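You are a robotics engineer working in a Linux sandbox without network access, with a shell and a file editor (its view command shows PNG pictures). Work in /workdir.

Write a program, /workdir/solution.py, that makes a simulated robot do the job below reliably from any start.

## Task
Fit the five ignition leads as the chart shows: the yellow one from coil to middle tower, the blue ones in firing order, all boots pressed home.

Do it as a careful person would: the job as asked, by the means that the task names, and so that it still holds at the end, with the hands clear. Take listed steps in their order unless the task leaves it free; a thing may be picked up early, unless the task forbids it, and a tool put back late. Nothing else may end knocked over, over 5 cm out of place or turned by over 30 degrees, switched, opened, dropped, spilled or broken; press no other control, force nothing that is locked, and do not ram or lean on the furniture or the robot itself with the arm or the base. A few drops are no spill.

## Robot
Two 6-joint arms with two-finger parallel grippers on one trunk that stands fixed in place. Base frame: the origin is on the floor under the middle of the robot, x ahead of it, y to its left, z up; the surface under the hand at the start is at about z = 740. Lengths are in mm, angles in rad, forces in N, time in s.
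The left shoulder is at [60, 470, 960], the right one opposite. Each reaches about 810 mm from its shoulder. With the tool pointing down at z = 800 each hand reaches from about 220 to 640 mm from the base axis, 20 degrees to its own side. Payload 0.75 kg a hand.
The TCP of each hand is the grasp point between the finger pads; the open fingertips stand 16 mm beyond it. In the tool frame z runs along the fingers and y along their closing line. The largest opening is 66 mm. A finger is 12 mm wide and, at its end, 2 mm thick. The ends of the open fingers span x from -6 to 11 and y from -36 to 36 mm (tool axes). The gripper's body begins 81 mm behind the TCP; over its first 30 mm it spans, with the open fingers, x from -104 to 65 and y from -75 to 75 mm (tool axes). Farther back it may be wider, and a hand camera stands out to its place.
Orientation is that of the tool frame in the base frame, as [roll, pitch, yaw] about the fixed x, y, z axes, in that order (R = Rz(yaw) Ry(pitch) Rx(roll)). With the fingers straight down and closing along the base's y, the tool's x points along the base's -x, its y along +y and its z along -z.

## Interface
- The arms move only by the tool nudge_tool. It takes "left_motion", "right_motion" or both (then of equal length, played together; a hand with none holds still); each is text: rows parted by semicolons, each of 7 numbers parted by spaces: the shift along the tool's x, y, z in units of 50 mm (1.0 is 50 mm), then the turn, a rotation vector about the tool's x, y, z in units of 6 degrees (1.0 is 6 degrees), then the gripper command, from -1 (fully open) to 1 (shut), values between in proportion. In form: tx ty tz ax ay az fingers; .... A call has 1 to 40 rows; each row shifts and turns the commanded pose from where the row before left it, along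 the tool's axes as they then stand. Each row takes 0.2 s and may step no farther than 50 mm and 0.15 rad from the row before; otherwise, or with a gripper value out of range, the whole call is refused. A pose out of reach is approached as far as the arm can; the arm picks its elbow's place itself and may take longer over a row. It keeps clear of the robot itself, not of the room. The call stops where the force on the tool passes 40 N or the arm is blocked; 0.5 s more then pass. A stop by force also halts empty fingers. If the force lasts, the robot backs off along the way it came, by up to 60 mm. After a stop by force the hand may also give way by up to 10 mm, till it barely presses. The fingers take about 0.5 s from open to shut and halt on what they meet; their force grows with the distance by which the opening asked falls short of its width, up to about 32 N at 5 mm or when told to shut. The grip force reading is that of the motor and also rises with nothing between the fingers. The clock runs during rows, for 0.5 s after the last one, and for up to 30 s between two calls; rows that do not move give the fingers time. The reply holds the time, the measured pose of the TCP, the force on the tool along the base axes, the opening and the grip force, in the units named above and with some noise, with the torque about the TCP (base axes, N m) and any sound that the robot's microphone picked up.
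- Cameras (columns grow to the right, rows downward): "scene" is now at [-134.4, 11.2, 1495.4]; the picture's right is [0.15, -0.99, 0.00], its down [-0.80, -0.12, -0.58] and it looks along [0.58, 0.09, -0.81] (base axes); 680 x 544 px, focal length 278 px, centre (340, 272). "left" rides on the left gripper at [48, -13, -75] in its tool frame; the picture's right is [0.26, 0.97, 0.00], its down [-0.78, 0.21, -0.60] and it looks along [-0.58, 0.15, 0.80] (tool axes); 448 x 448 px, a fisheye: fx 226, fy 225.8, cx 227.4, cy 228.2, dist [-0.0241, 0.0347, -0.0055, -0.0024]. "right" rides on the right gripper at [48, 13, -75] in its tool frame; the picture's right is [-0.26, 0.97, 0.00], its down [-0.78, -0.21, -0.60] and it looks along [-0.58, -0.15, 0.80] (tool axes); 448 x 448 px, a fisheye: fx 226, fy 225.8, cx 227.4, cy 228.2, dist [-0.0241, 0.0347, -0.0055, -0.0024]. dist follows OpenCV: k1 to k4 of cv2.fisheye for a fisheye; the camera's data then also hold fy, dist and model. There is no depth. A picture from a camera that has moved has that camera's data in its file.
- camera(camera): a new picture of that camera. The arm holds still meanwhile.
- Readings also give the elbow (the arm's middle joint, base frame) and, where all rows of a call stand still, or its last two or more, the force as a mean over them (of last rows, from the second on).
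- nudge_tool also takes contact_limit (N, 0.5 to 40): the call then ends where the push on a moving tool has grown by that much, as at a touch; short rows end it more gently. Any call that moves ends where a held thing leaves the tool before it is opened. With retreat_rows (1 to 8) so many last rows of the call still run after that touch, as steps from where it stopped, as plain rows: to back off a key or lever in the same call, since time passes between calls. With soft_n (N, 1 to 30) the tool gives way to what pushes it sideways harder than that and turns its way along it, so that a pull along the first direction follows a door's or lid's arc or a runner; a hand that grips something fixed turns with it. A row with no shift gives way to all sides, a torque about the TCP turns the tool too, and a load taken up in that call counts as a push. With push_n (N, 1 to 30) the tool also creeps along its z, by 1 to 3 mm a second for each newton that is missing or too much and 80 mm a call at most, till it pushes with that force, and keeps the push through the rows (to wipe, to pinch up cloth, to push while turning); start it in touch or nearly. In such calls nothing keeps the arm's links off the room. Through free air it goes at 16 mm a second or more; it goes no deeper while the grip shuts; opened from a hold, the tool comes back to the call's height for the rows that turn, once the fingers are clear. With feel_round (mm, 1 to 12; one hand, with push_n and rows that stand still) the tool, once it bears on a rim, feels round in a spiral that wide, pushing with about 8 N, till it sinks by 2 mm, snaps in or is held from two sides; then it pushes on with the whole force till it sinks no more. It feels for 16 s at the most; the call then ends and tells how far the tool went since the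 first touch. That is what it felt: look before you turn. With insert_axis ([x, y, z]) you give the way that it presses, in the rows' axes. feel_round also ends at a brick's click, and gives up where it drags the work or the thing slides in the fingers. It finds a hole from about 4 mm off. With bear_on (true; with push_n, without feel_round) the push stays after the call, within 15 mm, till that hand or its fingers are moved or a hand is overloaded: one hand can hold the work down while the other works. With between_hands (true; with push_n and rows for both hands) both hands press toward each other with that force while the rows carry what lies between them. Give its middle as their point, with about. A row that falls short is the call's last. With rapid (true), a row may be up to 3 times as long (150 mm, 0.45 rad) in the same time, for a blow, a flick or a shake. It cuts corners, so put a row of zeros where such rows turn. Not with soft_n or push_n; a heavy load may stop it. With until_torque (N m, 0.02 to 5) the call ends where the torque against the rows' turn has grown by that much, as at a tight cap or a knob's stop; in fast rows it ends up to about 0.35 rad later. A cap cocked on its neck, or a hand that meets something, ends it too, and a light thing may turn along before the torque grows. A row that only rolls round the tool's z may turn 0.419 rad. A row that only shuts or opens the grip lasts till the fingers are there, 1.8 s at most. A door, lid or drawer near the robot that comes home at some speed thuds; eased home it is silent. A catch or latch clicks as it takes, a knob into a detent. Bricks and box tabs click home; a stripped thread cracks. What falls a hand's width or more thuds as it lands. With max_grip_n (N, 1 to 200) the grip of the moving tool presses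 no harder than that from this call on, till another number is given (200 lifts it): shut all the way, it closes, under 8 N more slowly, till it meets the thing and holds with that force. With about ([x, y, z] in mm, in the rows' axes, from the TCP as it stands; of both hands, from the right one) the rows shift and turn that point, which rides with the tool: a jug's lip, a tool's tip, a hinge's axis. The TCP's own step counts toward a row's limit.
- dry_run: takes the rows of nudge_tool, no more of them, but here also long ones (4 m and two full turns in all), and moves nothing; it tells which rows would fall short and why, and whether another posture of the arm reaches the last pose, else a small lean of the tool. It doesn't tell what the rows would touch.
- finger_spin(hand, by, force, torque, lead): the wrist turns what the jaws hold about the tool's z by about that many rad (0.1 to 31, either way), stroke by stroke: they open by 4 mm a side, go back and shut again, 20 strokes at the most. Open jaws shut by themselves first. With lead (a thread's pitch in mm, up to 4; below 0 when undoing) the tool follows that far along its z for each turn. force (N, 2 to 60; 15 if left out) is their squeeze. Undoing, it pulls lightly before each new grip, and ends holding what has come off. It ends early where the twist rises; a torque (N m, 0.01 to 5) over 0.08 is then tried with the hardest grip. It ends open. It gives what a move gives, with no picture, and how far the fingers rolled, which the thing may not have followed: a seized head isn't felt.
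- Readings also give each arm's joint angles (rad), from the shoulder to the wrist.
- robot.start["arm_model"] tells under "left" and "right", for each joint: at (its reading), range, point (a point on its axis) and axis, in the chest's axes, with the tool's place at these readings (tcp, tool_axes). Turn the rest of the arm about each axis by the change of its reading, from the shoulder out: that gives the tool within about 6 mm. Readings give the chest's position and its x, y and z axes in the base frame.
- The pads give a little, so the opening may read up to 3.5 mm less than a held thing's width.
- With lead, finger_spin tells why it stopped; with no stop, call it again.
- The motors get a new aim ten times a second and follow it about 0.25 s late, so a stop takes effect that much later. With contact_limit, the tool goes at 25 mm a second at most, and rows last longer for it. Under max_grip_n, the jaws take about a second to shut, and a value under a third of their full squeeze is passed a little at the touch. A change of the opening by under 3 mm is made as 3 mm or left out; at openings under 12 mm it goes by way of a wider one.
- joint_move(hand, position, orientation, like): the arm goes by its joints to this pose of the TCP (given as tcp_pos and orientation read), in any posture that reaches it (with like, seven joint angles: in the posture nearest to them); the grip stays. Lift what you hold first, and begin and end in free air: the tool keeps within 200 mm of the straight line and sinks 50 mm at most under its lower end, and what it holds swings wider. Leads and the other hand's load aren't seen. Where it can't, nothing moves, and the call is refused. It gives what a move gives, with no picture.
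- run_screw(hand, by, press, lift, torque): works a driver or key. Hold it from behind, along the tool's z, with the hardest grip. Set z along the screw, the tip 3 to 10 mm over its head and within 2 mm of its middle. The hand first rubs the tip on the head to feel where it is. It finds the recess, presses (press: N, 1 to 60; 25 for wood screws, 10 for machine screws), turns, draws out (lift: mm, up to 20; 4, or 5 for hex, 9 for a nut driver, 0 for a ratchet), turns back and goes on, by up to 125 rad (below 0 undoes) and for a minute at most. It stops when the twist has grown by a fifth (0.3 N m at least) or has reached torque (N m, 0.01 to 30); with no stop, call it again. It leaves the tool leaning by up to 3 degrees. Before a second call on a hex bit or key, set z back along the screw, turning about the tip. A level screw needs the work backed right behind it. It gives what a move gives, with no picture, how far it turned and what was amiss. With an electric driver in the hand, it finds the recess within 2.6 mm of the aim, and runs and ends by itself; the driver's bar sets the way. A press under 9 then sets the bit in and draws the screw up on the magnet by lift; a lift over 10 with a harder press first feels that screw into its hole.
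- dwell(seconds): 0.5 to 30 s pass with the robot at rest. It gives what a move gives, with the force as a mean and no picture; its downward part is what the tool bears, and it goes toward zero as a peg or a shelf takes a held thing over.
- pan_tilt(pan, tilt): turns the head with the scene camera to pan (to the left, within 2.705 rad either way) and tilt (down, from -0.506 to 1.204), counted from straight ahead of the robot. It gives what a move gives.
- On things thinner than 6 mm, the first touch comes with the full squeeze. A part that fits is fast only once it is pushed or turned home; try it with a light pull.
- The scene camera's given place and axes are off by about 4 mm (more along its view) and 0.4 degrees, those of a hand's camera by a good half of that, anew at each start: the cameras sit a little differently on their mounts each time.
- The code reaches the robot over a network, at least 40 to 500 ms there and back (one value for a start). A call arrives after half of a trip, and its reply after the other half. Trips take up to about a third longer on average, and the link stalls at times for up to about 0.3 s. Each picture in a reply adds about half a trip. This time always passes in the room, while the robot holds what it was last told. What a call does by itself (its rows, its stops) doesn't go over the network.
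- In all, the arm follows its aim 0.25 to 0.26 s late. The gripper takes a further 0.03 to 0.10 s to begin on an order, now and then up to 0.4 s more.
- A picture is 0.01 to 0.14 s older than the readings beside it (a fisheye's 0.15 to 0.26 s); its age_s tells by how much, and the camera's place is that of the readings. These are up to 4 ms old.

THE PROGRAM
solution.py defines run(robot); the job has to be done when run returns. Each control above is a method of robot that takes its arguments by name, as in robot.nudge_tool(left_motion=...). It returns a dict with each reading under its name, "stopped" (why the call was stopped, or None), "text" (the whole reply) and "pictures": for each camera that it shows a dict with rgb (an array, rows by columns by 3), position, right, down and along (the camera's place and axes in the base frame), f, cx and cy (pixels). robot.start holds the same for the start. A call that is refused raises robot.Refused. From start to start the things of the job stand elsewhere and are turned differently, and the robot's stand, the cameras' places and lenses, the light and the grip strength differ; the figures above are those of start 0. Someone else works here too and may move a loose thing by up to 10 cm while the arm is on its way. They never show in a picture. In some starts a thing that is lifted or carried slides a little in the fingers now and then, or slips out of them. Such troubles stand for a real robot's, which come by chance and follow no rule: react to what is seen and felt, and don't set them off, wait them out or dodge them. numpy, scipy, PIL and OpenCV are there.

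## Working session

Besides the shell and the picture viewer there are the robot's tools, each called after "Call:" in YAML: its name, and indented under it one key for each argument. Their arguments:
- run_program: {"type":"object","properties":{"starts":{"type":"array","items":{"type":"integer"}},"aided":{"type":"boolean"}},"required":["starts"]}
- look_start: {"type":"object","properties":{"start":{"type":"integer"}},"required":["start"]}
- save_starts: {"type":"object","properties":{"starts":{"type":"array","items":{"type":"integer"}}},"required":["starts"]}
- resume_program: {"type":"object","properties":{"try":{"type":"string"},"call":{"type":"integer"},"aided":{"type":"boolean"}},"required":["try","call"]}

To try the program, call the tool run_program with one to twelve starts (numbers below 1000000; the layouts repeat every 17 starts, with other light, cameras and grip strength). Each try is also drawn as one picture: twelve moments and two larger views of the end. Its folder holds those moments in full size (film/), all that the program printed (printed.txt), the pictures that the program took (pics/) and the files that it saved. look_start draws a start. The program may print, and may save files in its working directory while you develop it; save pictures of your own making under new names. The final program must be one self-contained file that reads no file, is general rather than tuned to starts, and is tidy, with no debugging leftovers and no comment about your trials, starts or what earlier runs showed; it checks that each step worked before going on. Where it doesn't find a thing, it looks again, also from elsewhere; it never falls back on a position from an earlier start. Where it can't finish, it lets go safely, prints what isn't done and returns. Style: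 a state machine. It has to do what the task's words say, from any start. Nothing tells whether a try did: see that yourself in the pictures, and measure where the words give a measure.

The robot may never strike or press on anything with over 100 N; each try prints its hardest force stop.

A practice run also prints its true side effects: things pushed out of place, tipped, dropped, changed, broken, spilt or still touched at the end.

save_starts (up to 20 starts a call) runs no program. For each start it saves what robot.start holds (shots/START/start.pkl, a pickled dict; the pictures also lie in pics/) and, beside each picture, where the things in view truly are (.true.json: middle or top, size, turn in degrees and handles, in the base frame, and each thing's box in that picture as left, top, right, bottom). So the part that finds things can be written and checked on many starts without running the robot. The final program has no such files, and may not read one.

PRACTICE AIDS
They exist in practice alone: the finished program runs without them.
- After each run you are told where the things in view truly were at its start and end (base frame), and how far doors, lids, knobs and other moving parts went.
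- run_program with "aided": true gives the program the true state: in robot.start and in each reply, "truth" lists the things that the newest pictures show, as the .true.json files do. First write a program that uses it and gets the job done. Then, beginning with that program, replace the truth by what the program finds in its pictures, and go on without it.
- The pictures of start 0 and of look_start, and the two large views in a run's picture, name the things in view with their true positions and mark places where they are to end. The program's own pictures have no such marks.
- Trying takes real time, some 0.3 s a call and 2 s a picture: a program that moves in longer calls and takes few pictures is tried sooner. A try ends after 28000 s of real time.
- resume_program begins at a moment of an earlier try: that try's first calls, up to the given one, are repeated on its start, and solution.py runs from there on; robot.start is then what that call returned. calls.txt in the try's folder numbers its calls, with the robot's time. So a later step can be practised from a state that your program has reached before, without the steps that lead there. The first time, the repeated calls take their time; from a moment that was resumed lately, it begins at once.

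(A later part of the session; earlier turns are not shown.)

```bash
cd /workdir && cat parts/5_job.py
```

```text
# ---------------------------------------------------------------- the job

# The far towers come first, then the middle one, then the near ones: the fingers come from the near side.
ORDER = ('lead 1', 'lead 3', 'coil lead', 'lead 2', 'lead 4')
DIP = rad(33)           # how far the fingers lean toward the tip of a boot that they take
CABLE_DIP = rad(10)     # the same for a hand that takes the cable behind the boot
LEAN = rad(35)          # how far the upper boot of a hanging lead leans toward the other hand
# For each kind of lower boot: how far to the side it then hangs, and how much of the cable the arch takes up.
ARCHES = {'tower': (167, 125), 'plug': (145, 105)}
PUSHES = (10, 15, 20, 24, 28, 32, 36)
PATIENCE = 30           # so many setbacks end the attempt
# Views of the engine for each arm: the TCP in the engine's frame, the azimuth and the dip in degrees.
SURVEY = {'left': (((-120, 270, 1000), -10, 80), ((-55, 330, 905), -5, 60), ((-30, 225, 895), -15, 42),
                   ((-20, 430, 910), -75, 65), ((-190, 230, 890), -15, 58)),
          'right': (((-95, 50, 980), 20, 80), ((-45, 0, 920), 5, 62), ((-25, 0, 895), -8, 42),
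                    ((-50, -150, 930), 70, 70), ((-190, 20, 890), 5, 58))}


def holes_of(lead):
    """The hole that is filled first, by the right hand, and the other one."""
    return ('middle tower', 'coil') if lead == 'coil lead' else (f'tower {lead[-1]}', f'plug {lead[-1]}')


def kind_for(hole):
    return 'plug' if hole.startswith('plug') else 'tower'


class Job:
    """The state machine: each state is a method that gives the next one."""

    def __init__(self, robot):
        self.rig = Rig(robot)
        self.left, self.right = self.rig.arms
        self.todo = list(ORDER)
        self.seated = set()
        self.surveyed = False
        self.holder = None      # the arm that lifts the lead
        self.target = None      # the boot that it is to take
        self.misses = []        # where a boot could not be picked up
        self.setbacks = 0
        self.strikes = 0        # setbacks since a boot was last picked up or seated
        self.pans = itertools.cycle((0, .4, -.4))

    @property
    def engine(self):
        return self.rig.engine

    @property
    def lead(self):
        return self.todo[0]

    @property
    def busy(self):
        """The arms that hold a boot."""
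        return [arm for arm in self.rig.arms if arm.held]

    def run(self):
        state = self.survey
        while state:
            try:
                state = state()
            except Setback as trouble:
                print(f'{state.__name__}: {trouble}')
                self.setbacks += 1
                self.strikes += 1
                state = self.recover if self.setbacks < PATIENCE else self.give_up

    # ------------------------------------------------------------ finding the engine

    def park(self, *arms):
        self.rig.follow({arm: arm.path(np.array([300, 380 * arm.sign, 1050.]), facing(0, rad(90))) for arm in arms})

    def look_elsewhere(self, trouble):
        """Turns the head for the next look, and gives the setback to be raised."""
        self.rig.call('pan_tilt', pan=next(self.pans), tilt=.92)
        return Setback(trouble)

    def within_reach(self, arm, local, azimuth, dip):
        """A pose given in the engine's frame and in degrees, drawn toward the shoulder as far as need be."""
        place, axes = self.engine.at(local), facing(rad(azimuth), rad(dip))
        for _ in range(40):
            if arm.slack(place, axes) < .1:
                place = place - 10 * heading(arm.radial(place))
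        return place, axes

    def survey(self):
        """Finds the engine, and calibrates each arm against it."""
        rig = self.rig
        self.park(*rig.arms)
        rig.engine, rig.sightings = Engine.find(rig.scene()), []
        if rig.engine is None:
            raise self.look_elsewhere('the engine is not in sight')
        for arm in rig.arms:
            marks = 0
            for k, pose in enumerate(SURVEY[arm.side]):
                rig.move(arm, *self.within_reach(arm, *pose), rest=1)
                marks += len(rig.calibrate(arm, rig.look(arm), widely=k < 2))
            self.park(arm)
            if marks < 18:
                raise self.look_elsewhere(f'the {arm.side} hand found too few marks on the engine')
        self.surveyed = True
        return self.choose

    def table_map(self):
        """The table in a new picture of the scene, lined up with the engine as the hands found it."""
        view = self.rig.scene()
        seen = Engine.find(view)
        if seen and norm(seen.at(0 * UP) - self.engine.at(0 * UP)) < 35:
            middle, twist = 150 * LEFT, self.engine.axes @ seen.axes.T
            view.place, view.axes = self.engine.at(middle) + twist @ (view.place - seen.at(middle)), twist @ view.axes
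        return TableMap(view, self.engine)

    # ------------------------------------------------------------ from the table into both hands

    def pick_pose(self, boot, tilt):
        axes = grip_axes(unit(across(boot.axis, UP)), -UP, tilt)
        return boot.waist - axes @ (2, 0, 10), axes

    def pick_tilt(self, arm, boot):
        """The best tilt with which an arm can take a boot off the table; None if it cannot."""
        for tilt in rad([32, 26, 18, 8, -5, -20]):
            place, axes = self.pick_pose(boot, tilt)
            if (min(arm.slack(place + height * UP, axes) for height in (-5, 60, 120)) > .08
                    and self.engine.clearance(arm.hull(place, axes)).min() > 8):
                return tilt
        return None

    def choose(self):
        """Decides which end of the next lead is picked up, and by which hand."""
        self.park(*self.rig.arms)
        if not self.todo:
            return self.inspect
        table = self.table_map()
        options = []
        for chance, boot in table.ends_of(self.lead, self.todo):
            for arm in self.rig.arms:
                tilt = self.pick_tilt(arm, boot)
                if tilt is not None:
                    own = self.lead == 'coil lead' or (arm is self.right) == (boot.kind == 'tower')
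                    stays = tilt > rad(22) and not (arm is self.left and self.passes_on())
                    tried = sum(norm(boot.waist - miss) < 25 for miss in self.misses)
                    worth = 4 * chance + boot.likeness + 2 * own + .7 * stays + .5 * tilt
                    options.append((worth - 2 * crowding(table.view, boot) - 1.5 * tried, arm, boot))
        if not options:
            raise self.look_elsewhere(f'no boot of {self.lead} is in sight and in reach')
        _, self.holder, self.target = max(options, key=lambda option: option[0])
        return self.pick

    def pick(self):
        """Takes the chosen boot off the table."""
        rig, arm, boot = self.rig, self.holder, self.target
        tilt = self.pick_tilt(arm, boot)
        self.misses.append(boot.waist)
        arm.opening = 66
        for height, reach in ((120, 30), (60, 6)):
            place, axes = self.pick_pose(boot, tilt)
            rig.move(arm, place + height * UP, axes, rest=1)
            boot = find_lying(boot, [rig.look(arm)], self.engine.table, reach)
            tilt = self.pick_tilt(arm, boot)
            if boot.likeness < .72 or tilt is None:
                raise Setback('the boot is not where it was seen')
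        place, axes = self.pick_pose(boot, tilt)
        arm.opening = 2 * boot.radius + 15
        rig.move(arm, place + 20 * UP, axes, .6)
        rig.settle(arm, place + 8 * UP, axes, 1.2)
        for height in range(5, -7, -2):
            if rig.nudge(arm, place + height * UP, axes)[2] > place[2] + height + 1.6:
                break
        self.grip(arm, boot)
        rig.move(arm, place + 70 * UP, axes, .5)
        self.misses.pop()
        self.strikes = 0
        return self.hang

    def grip(self, arm, boot, width=None):
        """Shuts the fingers on a boot, or on a cable of the given width, and checks what they hold."""
        self.rig.jaws(arm, 0)
        if not -3.6 < arm.width - (width or 2 * boot.radius) < 1.5:
            self.rig.jaws(arm, 2 * boot.radius + 15)
            raise Setback(f'the {arm.side} fingers did not shut on the boot')
        arm.held, arm.held_width = boot.relative_to(*arm.pose()), arm.width

    def let_go(self, arm):
        """Opens the fingers and draws them back."""
        self.rig.jaws(arm, 2 * arm.held.radius + 13)
        arm.held = None
        place, axes = arm.pose()
        self.rig.move(arm, place - 60 * axes[:, 2], axes, .5)

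    def passes_on(self):
        """Whether the left hand cannot reach the lead's second hole, and has to pass that end on."""
        return self.lead == 'coil lead' or self.approach(self.left, holes_of(self.lead)[1]) is None

    def dangle(self):
        """The holder's pose for letting the lead arch toward the other hand, and how the lower boot then hangs."""
        arm, length = self.holder, CABLES[self.lead]
        way = -arm.sign * LEFT
        kind = 'plug' if (arm.held.kind, arm.held.colour) == ('tower', 'blue') else 'tower'
        reach, lost = ARCHES[kind]
        root = np.array([min(self.engine.state[0] - 150, 380), 0, self.engine.table + 140]) + (180 - .45 * length) * way
        lower = Boot(kind, arm.held.colour, root, .4 * np.exp((240 - length) / 90) * way - UP)
        lower.tip = lower.at(-lower.length)
        root = root - reach * way + (length - lost) * UP
        axis = -np.sin(LEAN) * way - np.cos(LEAN) * UP
        return *arm.holding(root + arm.held.length * axis, arm.outward(root), axis), lower

    def hang(self):
        """Lifts the lead by one end till it hangs free.

        The boot stays level till its cable leads the right way, so that this passes under the gripper.
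        """
        rig, arm = self.rig, self.holder
        place, axes, _ = self.dangle()
        way_up = np.array([place[0] - 50, place[1] + 60 * arm.sign, max(place[2] - 200, 940)])
        rig.move(arm, way_up, grip_axes(arm.sign * LEFT, AHEAD - 2 * UP, rad(15)), .7)
        rig.move(arm, place, axes, .3)
        if arm.held.colour == 'blue' and (arm is self.right) != (arm.held.kind == 'tower'):
            return self.lay_down
        return self.catch

    def find_hanging(self, arm, boot, azimuth, reach):
        """Looks for a boot that hangs in the air, from two places, and waits till it is still."""
        rig, axes, plumb = self.rig, facing(azimuth, DIP), boot.axis
        arm.opening = 66
        rig.move(arm, boot.waist - 80 * heading(azimuth) + 25 * UP, axes, rest=1)
        sideways = np.linspace(-reach, reach, 37)
        shifts = grid(sideways, sideways, np.linspace(-reach, reach, 25) * .7)
        for _ in range(12):
            far = rig.look(arm)
            last, boot = boot, boot.search([far], shifts, [plumb]).fit([far])
            if boot.likeness < .6:
                raise Setback('no boot hangs where the length of the lead would put it')
            if norm(far.pixels(boot.waist) - far.pixels(last.waist)) < 1.5:
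                break
            shifts = shifts + last.waist - boot.waist
            rig.call('dwell', seconds=.7)
        aside = 20 * arm.sign * np.cross(UP, heading(azimuth))
        rig.move(arm, boot.waist - 45 * heading(azimuth) + aside, axes, .6, rest=1)
        near = rig.look(arm)
        steps = np.arange(-18, 18.1, 1.5)
        boot = boot.search([far, near], grid(steps, steps, steps / 2), [plumb]).fit([far, near], steady=rad(1.5))
        if boot.likeness < .6:
            raise Setback('the hanging boot is not clear to see')
        return boot

    def take(self, arm, boot, azimuth, by_cable=False):
        """Takes an upright boot from the side; or its cable, so that the other hand can take the boot."""
        axes = grip_axes(boot.axis, heading(azimuth), CABLE_DIP if by_cable else DIP)
        place = boot.at(boot.length + 28) if by_cable else boot.waist - axes @ (2, 0, 5)
        arm.opening = 2 * boot.radius + 16
        self.rig.move(arm, place - 35 * heading(azimuth), axes, .6)
        self.rig.settle(arm, place, axes, 1.2)
        self.grip(arm, boot, 7 if by_cable else None)

    def catch(self):
        """The free hand takes the lower end."""
        arm, lower = self.rig.other(self.holder), self.dangle()[2]
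        azimuth = arm.outward(lower.tip)
        boot = self.find_hanging(arm, lower, azimuth, 45)
        self.take(arm, boot, azimuth, by_cable=arm is self.left and self.passes_on())
        if self.holder.held.axis[2] < np.sin(rad(22)) or self.holder is self.left and self.passes_on():
            return self.turn_over
        return self.carry

    def turn_over(self):
        """Hangs the lead from the other hand, so that the first can take its end anew."""
        arm = self.holder
        self.holder = self.rig.other(arm)
        place, axes, lower = self.dangle()
        self.rig.follow({self.holder: self.holder.path(place, axes, .6),
                         arm: arm.path(*arm.holding(lower.tip, arm.outward(lower.tip), lower.axis), .6)})
        self.let_go(arm)
        return self.catch

    # ------------------------------------------------------------ into the holes

    def approach(self, arm, hole):
        """The azimuth from which an arm best comes to a hole; None if it cannot."""
        wish = rad(70) if hole == 'coil' else 0.
        best, waist = (.04, None), self.engine.mark(hole) + 18 * UP
        for azimuth in wish + rad(np.arange(-30, 31, 5)):
            slack = min(arm.slack(waist + height * UP, facing(azimuth, DIP)) for height in (-25, 50))
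            inward = arm.sign * (azimuth - arm.radial(waist)) < 0
            if inward == bool(wish):
                best = max(best, (min(slack, .3) * (1 - .3 * abs(azimuth - wish)), azimuth), key=lambda pair: pair[0])
        return best[1]

    def carry(self):
        """Brings both ends before their holes."""
        first, second = holes_of(self.lead)
        if self.passes_on():
            tip = self.engine.at((-75, 140, 835))
            azimuth = self.left.outward(tip)
        else:
            tip, azimuth = self.engine.mark(second) + (-40, 45, 45), self.approach(self.left, second)
        self.rig.follow({self.left: self.left.path(*self.left.holding(tip, azimuth), .7),
                         self.right: self.right.path(*self.right.holding(self.engine.mark(first) + (-60, 0, 55),
                                                                         self.approach(self.right, first)), .7)})
        return self.seat_first

    def gauge(self, arm, view):
        """Measures how the boot sits in the fingers."""
        view = view.from_tool(*arm.pose(view.posture))
        boot = arm.held.search([view], grid(np.arange(-10, 10.1), [-1, 0, 1], [0]), [arm.held.axis])
        boot = boot.fit([view], [(s, LEFT, 0, 1.5) for s in (boot.nose, boot.length)], loose=3)
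        if boot.likeness < .5:
            raise Setback(f'the boot has shifted in the {arm.side} fingers')
        arm.held = boot

    def seat(self, arm, hole):
        """Steers the held boot into a hole, presses it home and lets go."""
        rig, mouth, azimuth = self.rig, self.engine.mark(hole), self.approach(arm, hole)
        rig.move(arm, *arm.holding(mouth + 42 * UP, azimuth), .7, rest=1)
        view = rig.look(arm)
        self.gauge(arm, view)
        for _, place in self.engine.spots(view, hole, 4)[:1]:
            mouth = place
        rig.clicked = False
        for shift in (0, 2.5, -2.5, 5, -5):
            aim = mouth + shift * heading(azimuth)
            rig.move(arm, *arm.holding(aim + 12 * UP, azimuth), .5, rest=1)
            self.gauge(arm, rig.look(arm))
            rig.settle(arm, *arm.holding(aim + 5 * UP, azimuth))
            for depth in (-2, 1, 4, 7):
                rig.nudge(arm, *arm.holding(aim - depth * UP, azimuth))
            if arm.boot().tip[2] < mouth[2] - 3:
                break
        else:
            raise Setback(f'the boot does not go into {hole}')
        place, axes = arm.holding(aim - arm.held.nose * UP, azimuth)
        try:
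            for force in PUSHES:
                if not rig.clicked:
                    rig.nudge(arm, place, axes, -force * UP)
        except Setback:
            if not rig.clicked:
                raise
        rig.relax(arm)
        if not rig.clicked:
            raise Setback(f'the boot did not click into {hole}')
        self.seated.add(hole)
        self.strikes = 0
        self.let_go(arm)

    def seat_first(self):
        self.seat(self.right, holes_of(self.lead)[0])
        if self.passes_on():
            return self.pass_on
        self.park(self.right)
        return self.seat_second

    def pass_on(self):
        """The right hand takes the boot that hangs under the left fingers."""
        rig, left, right = self.rig, self.left, self.right
        tip = self.engine.at((-120, 80, 835))
        azimuth = max(right.radial(tip) + rad(45), rad(80))
        rig.move(right, self.engine.at((-150, -70, 960)), right.pose()[1])
        rig.move(right, self.engine.at((-150, -70, 930)), facing(azimuth, DIP))
        rig.move(left, *left.holding(tip, left.outward(tip)), .5)
        self.take(right, self.find_hanging(right, left.boot(), azimuth, 25), azimuth)
        self.let_go(left)
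        self.park(left)
        return self.seat_second

    def seat_second(self):
        hole, arm = holes_of(self.lead)[1], self.busy[-1]
        if hole == 'coil':
            self.rig.move(arm, *arm.holding(self.engine.at((-95, -60, 880)), self.approach(arm, hole)), .6)
        self.seat(arm, hole)
        print(f'{self.todo.pop(0)} is fitted')
        return self.choose

    def inspect(self):
        return None

    # ------------------------------------------------------------ after a setback

    def recover(self):
        """Finds out what the hands still hold, draws them clear, and goes on from there."""
        rig = self.rig
        rig.call('dwell', seconds=1)
        sound = True
        for arm in self.busy:
            if arm.width < 2:
                arm.held = None
            elif abs(arm.width - arm.held_width) > 2.5:
                sound = False
        for arm in rig.arms:
            if not arm.held:
                rig.jaws(arm, max(arm.opening, 32))
            place, axes = arm.pose()
            if place[2] < 930:
                rig.move(arm, place + (45 * UP if arm.held else -60 * axes[:, 2]), axes, .5)
        if not self.surveyed:
            return self.survey
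        if not self.todo:
            return self.choose
        plugged = self.seated.intersection(holes_of(self.lead))
        if len(plugged) == 2:
            self.todo.pop(0)
            return self.choose
        if not self.busy:
            return self.unplug if plugged else self.choose
        if not sound or self.strikes > 2:
            return self.lay_down
        if plugged:
            if len(self.busy) == 2:
                self.let_go(self.left)
                self.park(self.left)
            return self.pass_on if self.left.held and self.passes_on() else self.seat_second
        if len(self.busy) == 2:
            return self.carry
        self.holder = self.busy[0]
        self.park(rig.other(self.holder))
        return self.hang if self.holder.held_width > 10 else self.lay_down

    def lay_down(self):
        """Puts down what the hands hold, to begin this lead afresh."""
        rig, length = self.rig, CABLES[self.lead]
        plugged = self.seated.intersection(holes_of(self.lead))
        if plugged and len(self.busy) == 2:
            self.let_go(self.left)
        for arm in rig.arms:
            if not arm.held:
                self.park(arm)
        if plugged:
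            arm = self.busy[0]
            way = heading(arm.sign * rad(130))
            tip = self.engine.at(min(.8 * length, 260) * way + 785 * UP)
            for height in (110, 0):
                rig.move(arm, *arm.holding(tip + height * UP, arm.outward(tip), .4 * way - UP), .5)
        else:
            rig.follow({arm: arm.path(np.array([340, arm.sign * (.42 * length + 40), self.engine.table + 38]),
                                      grip_axes(arm.sign * LEFT, -UP, rad(20)), .5) for arm in self.busy})
        for arm in self.busy:
            self.let_go(arm)
        self.strikes = 0
        return self.unplug if plugged else self.choose

    def unplug(self):
        """Pulls out the one seated boot of the lead, to get hold of its loose end again."""
        rig, hole = self.rig, holes_of(self.lead)[0]
        self.holder = arm = self.right
        self.park(self.left)
        azimuth = self.approach(arm, hole)
        boot = Boot('tower', colour_of(self.lead), self.engine.mark(hole), -UP)
        boot.tip[2] -= boot.nose
        rig.move(arm, boot.waist - 60 * heading(azimuth) + 45 * UP, facing(azimuth, DIP))
        self.take(arm, boot, azimuth)
        place, axes = arm.pose()
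        for force in PUSHES:
            if rig.nudge(arm, place + 4 * UP, axes, force * UP)[2] > place[2] + 10:
                break
        else:
            rig.relax(arm)
            self.let_go(arm)
            raise Setback(f'the boot does not come out of {hole}')
        self.seated.discard(hole)
        rig.move(arm, place + 70 * UP, axes, .5)
        self.gauge(arm, rig.look(arm))
        return self.hang

    def give_up(self):
        """Lets go of everything, takes the hands away and tells what is left."""
        steps = [self.lay_down] * bool(self.busy) + [lambda arm=arm: self.rig.jaws(arm, 40) for arm in self.rig.arms]
        for step in steps + [lambda arm=arm: self.park(arm) for arm in self.rig.arms]:
            try:
                step()
            except Setback as trouble:
                print(f'give_up: {trouble}')
        print('not done:', ', '.join(self.todo) or 'the last check')
        return None


def run(robot):
    Job(robot).run()
```

```bash
cd /workdir && cat dev/hooks.py dev/trace.py dev/lib.py dev/s1.py dev/s2.py; grep -v 'nudge miss' runs/020_start0/trace.txt | head -150
```

```text
# ======== development only
import pickle, time
np.set_printoptions(precision=2, suppress=True, linewidth=220)
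LOG = []
class Spy:
    def __init__(s, robot): s.r = robot; s.start = robot.start; s.Refused = robot.Refused; s.n = 0; s.truth = robot.start.get('truth'); s.t = 0
    def __getattr__(s, name):
        f = getattr(s.r, name)
        def call(**kw):
            r = f(**kw); s.n += 1; s.last = r if 't' in r else getattr(s, 'last', None); s.t = r.get('t', s.t)
            if name == 'camera': s.truth = r.get('truth')
            extra = [l for l in r['text'].split('\n') if not l.startswith(('left_', 'right_', 'chest', 'head', 't:', 'stops so')) and 'joints allow' not in l]
            if extra and name != 'camera': print('      [%d]' % s.n, extra)
            return r
        return call
    def boots(s):
        t = s.truth; t = t['things'] if isinstance(t, dict) else (t or [])
        return [b for b in t if 'boot' in b['name']]
def keep(tag, view, **kw):
    d = dict(view.__dict__); d['rgb'] = view.rgb.astype(np.uint8)
    LOG.append(dict(tag=tag, view={k: v for k, v in d.items() if k in ('rgb', 'place', 'axes', 'focal', 'centre', 'fisheye', 'posture')}, **kw))
def save(): pickle.dump(LOG, open('log.pkl', 'wb'))

def truth_near(robot,p):
    B=robot.boots()
    if not B: return None
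    b=min(B,key=lambda b:norm(np.array(b['centre'])-p)); return b['centre'],b['yaw'],b['tilt']
OUT=[]
def say(*a): OUT.append(' '.join(str(x) for x in a))
def wrap(cls,name,after=None,before=None):
    f=getattr(cls,name) if cls else globals()[name]
    def g(*a,**k):
        if before: before(*a,**k)
        r=f(*a,**k)
        if after: after(r,*a,**k)
        return r
    g.__name__=name
    if cls: setattr(cls,name,g)
    else: globals()[name]=g
def bk(b): return dict(tip=b.tip.copy(),axis=b.axis.copy(),kind=b.kind,colour=b.colour,likeness=b.likeness)
def pitch(b): return round(float(np.degrees(np.arctan2(b.axis[2],b.axis[0]))),1)
for n in ('survey choose pick hang catch turn_over carry seat_first pass_on seat_second recover unplug lay_down inspect give_up').split():
    if hasattr(Job,n): wrap(Job,n,before=lambda s,n=n: say('==',n,s.todo[:1],'call',s.rig.robot.n,'t',s.rig.robot.t))
wrap(Job,'choose',lambda r,s: r and r.__name__=='pick' and say('   chose',s.holder.side,s.target.kind,s.target.waist,round(np.degrees(s.pick_tilt(s.holder,s.target)))))
wrap(Job,'table_map',lambda r,s: keep('scene',r.view,boots=[bk(b) for b in r.boots],n=s.rig.robot.n))
wrap(None,'find_lying',lambda r,b,v,*a: (say('   lying',r.waist,round(r.likeness,2),'crowd',round(float(crowding(v[0],r)),2)),keep('lying',v[0],**bk(r))))
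wrap(Job,'grip',lambda r,s,a,*x: say('   grip',a.side,a.width,a.held.waist,pitch(a.held)))
wrap(Rig,'look',lambda r,s,a: setattr(s,'lastview',r))
wrap(Job,'find_hanging',lambda r,s,a,b,*x: (say('   hung',r.waist-b.waist,r.axis,round(r.likeness,2),truth_near(s.rig.robot,r.waist)),keep('hung',s.rig.lastview,**bk(r))))
wrap(Job,'gauge',lambda r,s,a,v: (say('   gauge',a.side,a.held.tip,pitch(a.held),round(a.held.likeness,2)),keep('held',v.from_tool(*a.pose(v.posture)),**bk(a.held))))
def _nudge(r,s,a,p,ax,force=(0,0,0)): say('      nudge miss',r-p,'F',-force[2],s.robot.last[a.side+'_contact_force'],'click' if s.clicked else '')
wrap(Rig,'nudge',_nudge)
def _seat0(s,a,h): az=s.approach(a,h); s.now=h,az; say('   seat',h,round(np.degrees(az))); s.rig.clicked=False
wrap(Job,'seat',before=_seat0)
def _letgo(s,a):
    if getattr(s,'now',None) and s.now[0] in s.seated:
        h,az=s.now; s.now=None; d=a.boot().tip-s.engine.mark(h); say('   SEATED',h,a.side,'tip-hole along/side/z',about_z(-az)@d,'axis',about_z(-az)@a.boot().axis)
wrap(Job,'let_go',before=_letgo)
_print=print
def print(*a): say(*a); (_print(*a) if not str(a[0]).startswith('      [') else None)
def run(robot):
    robot=Spy(robot)
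    try:
        job=Job(robot); job.run()
    except Exception:
        import traceback; print(traceback.format_exc())
    keep('scene',job.rig.scene(),boots=[],n=robot.n)
    save(); open('trace.txt','w').write('\n'.join(OUT))

wrap(Engine,'spots',lambda r,s,v,n,reach: getattr(v,'gauged',0) and say('   spot',n,[(round(float(l),2),p-s.mark(n)) for l,p in r[:1]]))
wrap(Job,'gauge',before=lambda s,a,v: setattr(v,'gauged',1))
for n in ('hang','carry','seat_first','pass_on','seat_second'): wrap(Job,n,lambda r,s,n=n: keep('scene',s.rig.scene(),boots=[],after=n))
PATIENCE=6
import sys; sys.path.insert(0,'/workdir')
import glob,pickle,time
exec(''.join(open(f).read() for f in sorted(glob.glob('/workdir/parts/*.py'))))
np.set_printoptions(precision=2,suppress=True,linewidth=220)
def asview(d):
    v=View.__new__(View); v.__dict__.update(d); v.rgb=d['rgb'].astype(np.float32); return v
def log(run):
    L=pickle.load(open(glob.glob(f'/workdir/runs/{run}*/log.pkl')[0],'rb'))
    for e in L:
        if 'view' in e: e['view']=asview(e['view'])
    return L
class Canvas:
    def __init__(s,v,k=2,at=None,half=(224,224),gain=1):
        s.v=v; s.k=k; c=np.array(v.rgb.shape[1::-1])/2 if at is None else v.pixels(np.array(at,float)); s.o=(c-half).astype(int)
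        M=np.array([[k,0,-k*s.o[0]+(k-1)/2],[0,k,-k*s.o[1]+(k-1)/2]],float)
        s.im=cv2.warpAffine((255*(v.rgb/255)**(1/gain)).astype(np.uint8),M,(int(2*half[0]*k),int(2*half[1]*k)),flags=cv2.INTER_CUBIC)
    def px(s,P): return ((s.v.pixels(np.array(P,float))-s.o+.5)*s.k).astype(int)
    def dot(s,P,col=(0,255,0),r=2):
        for u in s.px(P).reshape(-1,2): cv2.circle(s.im,tuple(map(int,u)),r,col,-1)
    def line(s,a,b,col=(0,255,0)): cv2.polylines(s.im,[s.px(np.linspace(a,b,8))],False,col)
    def text(s,t): cv2.putText(s.im,t,(3,14),0,.45,(0,0,0),3); cv2.putText(s.im,t,(3,14),0,.45,(255,255,0),1)
def sheet(ims,cols,name='a'):
    ims=[getattr(i,'im',i) for i in ims]; H=max(i.shape[0] for i in ims); W=max(i.shape[1] for i in ims)
    ims=[cv2.copyMakeBorder(i,0,H-i.shape[0],0,W-i.shape[1],0) for i in ims]
    while len(ims)%cols: ims.append(ims[0]*0)
    cv2.imwrite(f'/workdir/view/{name}.png',np.vstack([np.hstack(ims[i:i+cols]) for i in range(0,len(ims),cols)])[...,::-1])
def data(s): return log(f'013_start{s}/'[:-1] if s<9 else f'014_start{s}')
def engine_of(st):
    E=Engine(0,0,0); E.state=np.array(st); return E
from lib import *
L=log(sys.argv[1]); S=[e for e in L if e['tag']=='scene']
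a,b=(int(sys.argv[2]),int(sys.argv[3])) if len(sys.argv)>3 else (0,99)
at=eval(sys.argv[4]) if len(sys.argv)>4 else (480,-100,880)
sheet([Canvas(e['view'],2,at,(107,80)) for e in S[a:b]],3)
from lib import *
L=log(sys.argv[1]); tags=sys.argv[2].split(','); S=[e for e in L if e['tag'] in tags]
a,b=(int(sys.argv[3]),int(sys.argv[4])) if len(sys.argv)>4 else (0,12)
ims=[]
for e in S[a:b]:
    B=Boot(e['kind'],e['colour'],e['tip'],e['axis']); c=Canvas(e['view'],2,B.waist,(80,80),1.5)
    c.dot(B.outline(e['view'].place)[0],r=1); c.text('%s %.2f'%(e['tag'],e['likeness'])); ims.append(c)
sheet(ims,4)
== survey ['lead 1'] call 0 t 0
== choose ['lead 1'] call 24 t 63.8
   chose left plug [292.5  260.5  748.98] 32
== pick ['lead 1'] call 26 t 64.8
   lying [293.44 259.16 750.47] 0.96 crowd 0.0
   lying [294.1  258.61 751.01] 0.96 crowd 0.0
   grip left 17.5 [3.77 1.75 7.86] 29.7
== hang ['lead 1'] call 45 t 95.1
== catch ['lead 1'] call 49 t 109.6
   hung [  3.33  33.3  -27.22] [ 0.02 -0.   -1.  ] 0.81 ([378.0, 73.0, 825.0], 39.0, 1)
   grip right 14.7 [ 3.43 -1.69  4.28] 32.8
== carry ['lead 1'] call 58 t 125.4
== seat_first ['lead 1'] call 60 t 132.1
   seat tower 1 0
   gauge right [26.14 -0.46 20.75] 35.3 0.72
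   spot tower 1 [(0.86, array([0.25, 0.16, 0.  ]))]
   gauge right [25.61 -0.37 21.33] 36.4 0.67
seat_first: the boot has shifted in the right fingers
== recover ['lead 1'] call 71 t 145.4
== carry ['lead 1'] call 74 t 152.0
== seat_first ['lead 1'] call 76 t 154.1
   seat tower 1 0
   gauge right [26.4  -0.35 20.15] 34.7 0.7
   spot tower 1 [(0.87, array([0.24, 0.33, 0.  ]))]
   gauge right [26.83 -0.28 19.09] 33.6 0.61
   gauge right [26.26 -0.42 20.28] 34.7 0.58
      [95] ['heard: snap']
   SEATED tower 1 right tip-hole along/side/z [  1.78  -0.45 -15.26] axis [-0.   -0.01 -1.  ]
== seat_second ['lead 1'] call 100 t 188.0
   seat plug 1 0
   gauge left [41.47 -0.19 28.82] 31.7 0.74
   spot plug 1 [(0.93, array([ 0.23, -0.44,  0.  ]))]
   gauge left [41.51 -0.28 28.93] 32.6 0.69
      [115] ['heard: snap']
   SEATED plug 1 left tip-hole along/side/z [ -0.5   -1.   -28.22] axis [ 0.  0. -1.]
lead 1 is fitted
== choose ['lead 3'] call 119 t 211.3
   chose left plug [330.5  378.5  748.98] 32
== pick ['lead 3'] call 121 t 217.2
   lying [333.76 379.05 750.2 ] 0.95 crowd 0.0
   lying [334.23 378.84 751.08] 0.93 crowd 0.0
   grip left 17.5 [3.93 1.47 7.17] 30.4
      [136] ['stopped in row 6 (left hand): the held thing left the tool; the commanded pose is now the measured one']
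pick: stopped in row 6 (left hand): the held thing left the tool; the commanded pose is now the measured one
== recover ['lead 3'] call 136 t 242.6
== choose ['lead 3'] call 140 t 249.7
   chose right tower [305.   -82.   748.98] 32
== pick ['lead 3'] call 142 t 254.9
   lying [301.56 -77.83 747.52] 0.84 crowd 0.0
   lying [301.96 -77.66 746.91] 0.84 crowd 0.0
   grip right 14.3 [ 1.74 -0.07 10.87] 32.1
== hang ['lead 3'] call 156 t 279.1
== catch ['lead 3'] call 160 t 293.7
   hung [ 10.1  -30.98 -14.19] [ 0.02  0.01 -1.  ] 0.83 ([385.0, -42.0, 830.0], 174.0, 2)
   grip left 17.1 [0.91 1.72 4.9 ] 33.2
== carry ['lead 3'] call 169 t 309.6
== seat_first ['lead 3'] call 171 t 315.0
   seat tower 3 0
   gauge right [26.81 -0.85 26.48] 30.7 0.76
   spot tower 3 [(0.88, array([0.36, 0.09, 0.  ]))]
   gauge right [27.36 -0.83 25.43] 28.5 0.76
      [183] ['heard: snap']
   SEATED tower 3 right tip-hole along/side/z [  0.73  -0.12 -13.95] axis [-0.  0. -1.]
== seat_second ['lead 3'] call 188 t 340.9
   seat plug 3 0
   gauge left [44.14 -0.37 28.63] 33.8 0.73
   spot plug 3 [(0.94, array([0.56, 0.07, 0.  ]))]
   gauge left [40.65 -0.46 26.02] 28.5 0.77
   gauge left [44.82 -0.48 28.09] 31.6 0.69
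      [211] ['stopped in row 3 (left hand): the force on the tool passed its limit at 40 N (the readings are from after the stop); the commanded pose is now the measured one']
seat_second: stopped in row 3 (left hand): the force on the tool passed its limit at 40 N (the readings are from after the stop); the commanded pose is now the measured one
== recover ['lead 3'] call 211 t 370.7
== seat_second ['lead 3'] call 214 t 376.2
   seat plug 3 0
   gauge left [41.09  0.15 24.76] 26.5 0.76
   spot plug 3 [(0.93, array([0.45, 0.06, 0.  ]))]
   gauge left [41.19  0.1  24.22] 25.5 0.76
      [231] ['heard: snap']
   SEATED plug 3 left tip-hole along/side/z [ -0.32  -0.55 -27.74] axis [-0.01 -0.   -1.  ]
lead 3 is fitted
== choose ['coil lead'] call 235 t 402.4
   chose right tower [ 350.5  -383.    748.98] 32
== pick ['coil lead'] call 237 t 407.8
   lying [ 346.99 -379.35  747.39] 0.82 crowd 0.0
   lying [ 346.72 -379.09  746.64] 0.87 crowd 0.0
   grip right 14.7 [ 1.92 -0.13 11.  ] 33.2
== hang ['coil lead'] call 254 t 434.3
== catch ['coil lead'] call 258 t 448.4
   hung [25.62 -0.53 18.18] [ 0.04  0.43 -0.9 ] 0.89 ([400.0, 78.0, 872.0], 169.0, 25)
   grip left 3.8 [50.57  0.88  9.11] 10.1
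== carry ['coil lead'] call 267 t 466.3
== seat_first ['coil lead'] call 269 t 470.3
   seat middle tower 0
   gauge right [25.81 -0.97 28.19] 33.4 0.78
   spot middle tower [(0.87, array([-0.15,  0.38,  0.  ]))]
   gauge right [25.88 -0.94 27.95] 33.0 0.72
   gauge right [25.68 -0.98 28.39] 33.3 0.75
      [292] ['heard: snap']
   SEATED middle tower right tip-hole along/side/z [  2.12  -0.49 -14.75] axis [-0. -0. -1.]
== pass_on ['coil lead'] call 296 t 503.6
   hung [-7.45  7.51 -1.76] [-0.06  0.04 -1.  ] 0.9 ([399.0, -45.0, 856.0], -61.0, 8)
   grip right 14.3 [1.74 0.94 4.64] 33.2
== seat_second ['coil lead'] call 313 t 541.5
   seat coil 70
   gauge right [25.44 -0.84 20.86] 36.8 0.81
   spot coil [(0.86, array([-0.05,  0.51,  0.  ]))]
   gauge right [24.88 -0.9  21.49] 39.1 0.71
      [325] ['heard: snap']
   SEATED coil right tip-hole along/side/z [  1.44  -0.16 -14.44] axis [-0.   -0.01 -1.  ]
coil lead is fitted
== choose ['lead 2'] call 329 t 564.7
   chose left plug [358.   105.5  748.98] 32
== pick ['lead 2'] call 331 t 570.9
   lying [358.9  104.69 750.67] 0.92 crowd 0.04
   lying [359.11 105.3  751.51] 0.89 crowd 0.03
   grip left 17.1 [ 3.51 -1.11  9.98] 30.0
== hang ['lead 2'] call 344 t 593.3
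      [345] ['stopped in row 9 (left hand): the force on the tool passed its limit at 40 N (the readings are from after the stop); the commanded pose is now the measured one']
hang: stopped in row 9 (left hand): the force on the tool passed its limit at 40 N (the readings are from after the stop); the commanded pose is now the measured one
== recover ['lead 2'] call 345 t 595.8
== hang ['lead 2'] call 349 t 601.9
== catch ['lead 2'] call 353 t 616.3
   hung [ 12.79  19.09 -23.77] [ 0.02 -0.04 -1.  ] 0.73 ([388.0, 22.0, 828.0], 45.0, 3)
   grip right 14.3 [ 3.02 -0.88  4.4 ] 33.3
== carry ['lead 2'] call 362 t 632.8
== seat_first ['lead 2'] call 364 t 638.5
   seat tower 2 0
   gauge right [27.9  -0.05 19.59] 32.6 0.6
   spot tower 2 [(0.88, array([0.35, 0.19, 0.  ]))]
   gauge right [29.88  0.92 15.55] 27.9 0.53
seat_first: the boot has shifted in the right fingers
== recover ['lead 2'] call 380 t 657.7
== carry ['lead 2'] call 383 t 664.0
== seat_first ['lead 2'] call 385 t 666.1
   seat tower 2 0
   gauge right [29.46  0.54 16.37] 29.0 0.63
   spot tower 2 [(0.87, array([0.15, 0.28, 0.  ]))]
seat_first: the boot has shifted in the right fingers
== give_up ['lead 2'] call 389 t 670.9
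== lay_down ['lead 2'] call 389 t 670.9
not done: lead 2, lead 4
```

```bash
cd /workdir/dev && python3 s2.py 020 held 0 20 && echo ok
```

```text
ok
```

View /workdir/view/a.png

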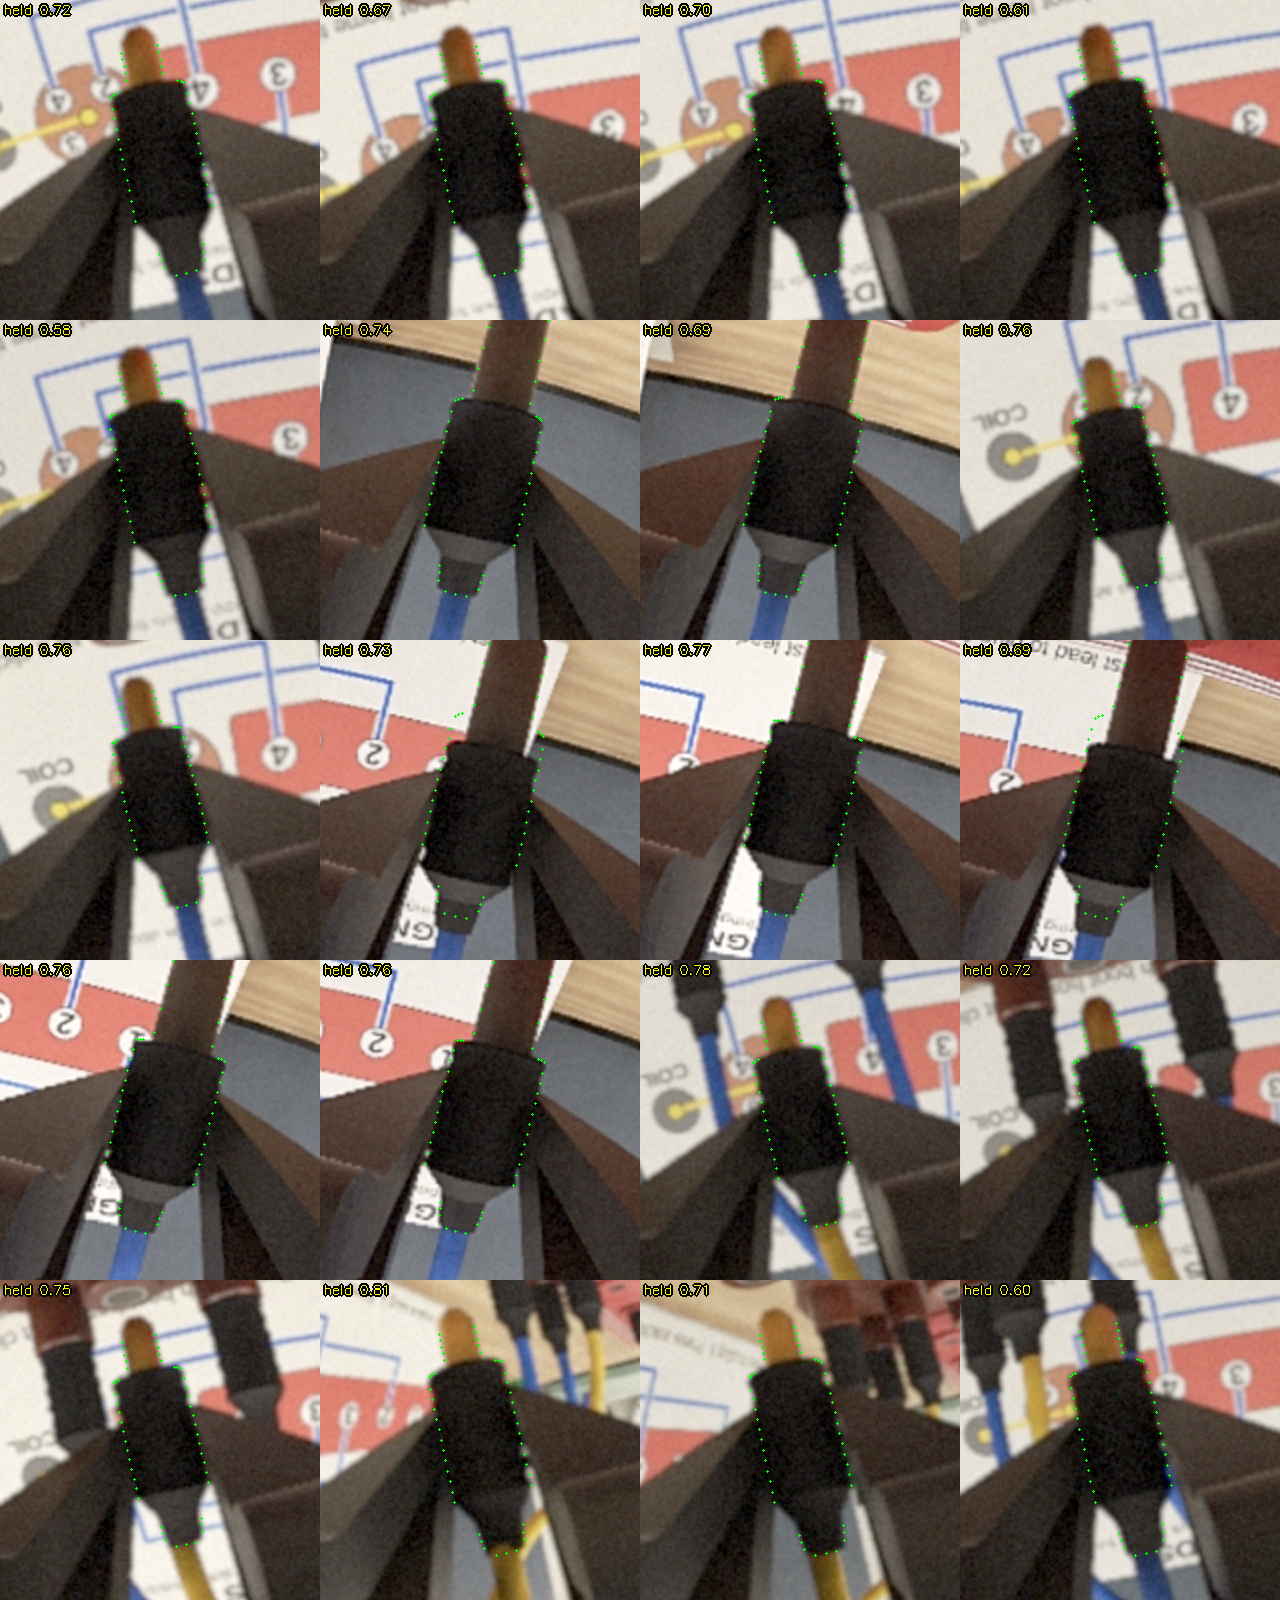

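```bash
cd /workdir && awk '/== seat_|== recover/{p=1} /== choose|== pick|== hang|== carry/{p=0} p' runs/020_start0/trace.txt | cut -c1-130 | sed 's/nudge miss//' | head -150
```

```text
== seat_first ['lead 1'] call 60 t 132.1
   seat tower 1 0
   gauge right [26.14 -0.46 20.75] 35.3 0.72
   spot tower 1 [(0.86, array([0.25, 0.16, 0.  ]))]
   gauge right [25.61 -0.37 21.33] 36.4 0.67
       [0.9  0.64 0.01] F 0 [-9.3, -11.2, 3.0] 
       [1.08 0.21 0.59] F 0 [0.7, 2.0, 4.6] 
       [1.08 0.29 2.36] F 0 [-1.2, -3.5, 5.2] 
       [1.86 0.45 4.01] F 0 [1.4, 0.4, 7.1] 
seat_first: the boot has shifted in the right fingers
== recover ['lead 1'] call 71 t 145.4
== seat_first ['lead 1'] call 76 t 154.1
   seat tower 1 0
   gauge right [26.4  -0.35 20.15] 34.7 0.7
   spot tower 1 [(0.87, array([0.24, 0.33, 0.  ]))]
   gauge right [26.83 -0.28 19.09] 33.6 0.61
       [0.86 1.83 0.91] F 0 [-7.3, -8.3, 4.1] 
       [0.35 2.21 0.89] F 0 [1.3, 1.8, 4.6] 
       [0.53 2.05 3.44] F 0 [0.2, 3.8, 7.0] 
       [0.73 0.77 4.56] F 0 [-2.6, -2.8, 7.6] 
   gauge right [26.26 -0.42 20.28] 34.7 0.58
       [-0.08  0.09 -0.44] F 0 [-0.4, -0.9, 4.8] 
       [-0.5   0.46 -0.97] F 0 [-0.9, -0.6, 3.4] 
       [-0.3   0.35  0.72] F 0 [-3.4, -5.6, 6.0] 
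       [-0.01  0.43  3.61] F 0 [-4.8, -4.3, 8.6] 
      [95] ['heard: snap']
       [-0.87 -0.67 -1.56] F 10.0 [0.9, 1.6, 15.4] click
   SEATED tower 1 right tip-hole along/side/z [  1.78  -0.45 -15.26] axis [-0.   -0.01 -1.  ]
== seat_second ['lead 1'] call 100 t 188.0
   seat plug 1 0
   gauge left [41.47 -0.19 28.82] 31.7 0.74
   spot plug 1 [(0.93, array([ 0.23, -0.44,  0.  ]))]
   gauge left [41.51 -0.28 28.93] 32.6 0.69
       [ 0.16  0.01 -0.39] F 0 [2.4, -1.2, 4.5] 
       [-0.86  0.71 -1.4 ] F 0 [3.6, -1.7, 5.2] 
       [ 0.34 -0.3  -0.3 ] F 0 [-10.9, 10.6, 3.4] 
       [-0.38 -0.32 -0.22] F 0 [3.9, -2.0, 4.6] 
      [115] ['heard: snap']
       [-0.61 -0.48 -0.32] F 10.0 [7.0, -4.9, 14.1] click
   SEATED plug 1 left tip-hole along/side/z [ -0.5   -1.   -28.22] axis [ 0.  0. -1.]
lead 1 is fitted
== recover ['lead 3'] call 136 t 242.6
== seat_first ['lead 3'] call 171 t 315.0
   seat tower 3 0
   gauge right [26.81 -0.85 26.48] 30.7 0.76
   spot tower 3 [(0.88, array([0.36, 0.09, 0.  ]))]
   gauge right [27.36 -0.83 25.43] 28.5 0.76
       [-0.1   0.51  0.36] F 0 [0.7, 1.5, 4.3] 
       [-0.82 -0.14 -0.95] F 0 [0.7, -1.4, 5.0] 
       [-0.63  0.05 -0.05] F 0 [-8.8, -11.3, 4.4] 
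       [-0.32  0.    1.21] F 0 [-11.9, -10.0, 7.4] 
      [183] ['heard: snap']
       [ 0.45 -0.54  0.16] F 10.0 [3.3, 0.1, 12.1] click
   SEATED tower 3 right tip-hole along/side/z [  0.73  -0.12 -13.95] axis [-0.  0. -1.]
== seat_second ['lead 3'] call 188 t 340.9
   seat plug 3 0
   gauge left [44.14 -0.37 28.63] 33.8 0.73
   spot plug 3 [(0.94, array([0.56, 0.07, 0.  ]))]
   gauge left [40.65 -0.46 26.02] 28.5 0.77
       [-0.36  0.44 -0.94] F 0 [-9.1, 14.9, 5.5] 
       [-0.26  0.53 -0.45] F 0 [-10.7, 15.4, 4.3] 
       [-0.06 -1.18  1.46] F 0 [-8.9, 10.2, 6.5] 
       [-0.09 -1.19  4.34] F 0 [0.6, -3.8, 9.3] 
   gauge left [44.82 -0.48 28.09] 31.6 0.69
       [ 0.28  1.34 -0.41] F 0 [1.9, 1.0, 4.3] 
       [1.29 0.53 1.8 ] F 0 [-11.5, 16.7, 3.9] 
       [0.77 0.21 0.99] F 0 [2.7, -3.6, 3.6] 
       [0.56 0.3  2.28] F 0 [2.1, -2.6, 5.8] 
       [ 2.68 -0.68 22.54] F 10.0 [-6.5, 5.5, 31.7] 
       [ 3.16 -0.88 22.53] F 15.0 [-12.0, 15.7, 34.9] 
      [211] ['stopped in row 3 (left hand): the force on the tool passed its limit at 40 N (the readings are from after the stop);
seat_second: stopped in row 3 (left hand): the force on the tool passed its limit at 40 N (the readings are from after the stop); 
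== recover ['lead 3'] call 211 t 370.7
== seat_second ['lead 3'] call 214 t 376.2
   seat plug 3 0
   gauge left [41.09  0.15 24.76] 26.5 0.76
   spot plug 3 [(0.93, array([0.45, 0.06, 0.  ]))]
   gauge left [41.19  0.1  24.22] 25.5 0.76
       [0.06 1.14 0.32] F 0 [1.8, -3.8, 5.2] 
       [ 1.34 -1.16  1.91] F 0 [-10.7, 13.2, 5.6] 
       [ 0.05 -0.18  1.5 ] F 0 [3.0, -3.3, 4.8] 
       [-1.06 -0.59  0.49] F 0 [-0.3, -0.2, 4.4] 
       [-0.86 -0.57  1.17] F 10.0 [4.3, -3.7, 15.2] 
       [-0.84 -0.56  0.99] F 15.0 [1.1, 3.6, 20.4] 
      [231] ['heard: snap']
       [-0.45 -0.45  0.18] F 20.0 [13.1, -15.1, 23.0] click
   SEATED plug 3 left tip-hole along/side/z [ -0.32  -0.55 -27.74] axis [-0.01 -0.   -1.  ]
lead 3 is fitted
== seat_first ['coil lead'] call 269 t 470.3
   seat middle tower 0
   gauge right [25.81 -0.97 28.19] 33.4 0.78
   spot middle tower [(0.87, array([-0.15,  0.38,  0.  ]))]
   gauge right [25.88 -0.94 27.95] 33.0 0.72
       [-0.64 -1.25 -2.08] F 0 [-2.6, -3.6, 4.1] 
       [0.54 1.95 1.03] F 0 [-6.9, -9.8, 3.4] 
       [0.83 2.3  3.61] F 0 [-2.2, -1.3, 6.7] 
       [0.83 1.87 6.47] F 0 [0.9, 4.3, 7.6] 
   gauge right [25.68 -0.98 28.39] 33.3 0.75
       [-0.06 -0.04  0.65] F 0 [-0.2, 3.8, 4.5] 
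       [-0.08 -0.29 -0.08] F 0 [-0.8, 2.1, 4.2] 
       [0.72 0.13 0.94] F 0 [-12.2, -11.3, 5.5] 
       [1.02 0.08 3.9 ] F 0 [-6.1, -0.9, 10.1] 
       [ 0.91 -0.66  9.96] F 10.0 [-11.0, -5.8, 26.5] 
      [292] ['heard: snap']
       [-0.33 -1.22 -0.94] F 15.0 [-1.4, -1.0, 20.3] click
   SEATED middle tower right tip-hole along/side/z [  2.12  -0.49 -14.75] axis [-0. -0. -1.]
== pass_on ['coil lead'] call 296 t 503.6
   hung [-7.45  7.51 -1.76] [-0.06  0.04 -1.  ] 0.9 ([399.0, -45.0, 856.0], -61.0, 8)
   grip right 14.3 [1.74 0.94 4.64] 33.2
== seat_second ['coil lead'] call 313 t 541.5
   seat coil 70
   gauge right [25.44 -0.84 20.86] 36.8 0.81
   spot coil [(0.86, array([-0.05,  0.51,  0.  ]))]
   gauge right [24.88 -0.9  21.49] 39.1 0.71
       [0.58 0.23 1.17] F 0 [-11.2, -0.8, 3.0] 
       [-0.22 -0.73 -0.  ] F 0 [-0.1, -0.5, 5.8] 
       [0.47 0.25 1.19] F 0 [-0.5, -2.4, 5.6] 
       [0.66 1.21 3.06] F 0 [-7.7, -0.3, 7.1] 
       [0.46 0.85 0.56] F 10.0 [5.8, 3.7, 14.6] 
      [325] ['heard: snap']
       [0.46 0.84 0.06] F 15.0 [13.2, 6.2, 19.6] click
   SEATED coil right tip-hole along/side/z [  1.44  -0.16 -14.44] axis [-0.   -0.01 -1.  ]
coil lead is fitted
== recover ['lead 2'] call 345 t 595.8
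== seat_first ['lead 2'] call 364 t 638.5
   seat tower 2 0
   gauge right [27.9  -0.05 19.59] 32.6 0.6
   spot tower 2 [(0.88, array([0.35, 0.19, 0.  ]))]
   gauge right [29.88  0.92 15.55] 27.9 0.53
       [-0.71 -0.22 -0.26] F 0 [-7.0, -11.4, 3.7] 
       [-0.03  0.37  0.65] F 0 [-9.8, -8.9, 4.8] 
       [0.48 0.84 3.73] F 0 [-3.8, -0.8, 7.7] 
       [1.18 1.03 6.83] F 0 [-5.7, -2.7, 10.4] 
seat_first: the boot has shifted in the right fingers
== recover ['lead 2'] call 380 t 657.7
== seat_first ['lead 2'] call 385 t 666.1
   seat tower 2 0
   gauge right [29.46  0.54 16.37] 29.0 0.63
   spot tower 2 [(0.87, array([0.15, 0.28, 0.  ]))]
seat_first: the boot has shifted in the right fingers
== give_up ['lead 2'] call 389 t 670.9
== lay_down ['lead 2'] call 389 t 670.9
not done: lead 2, lead 4
```

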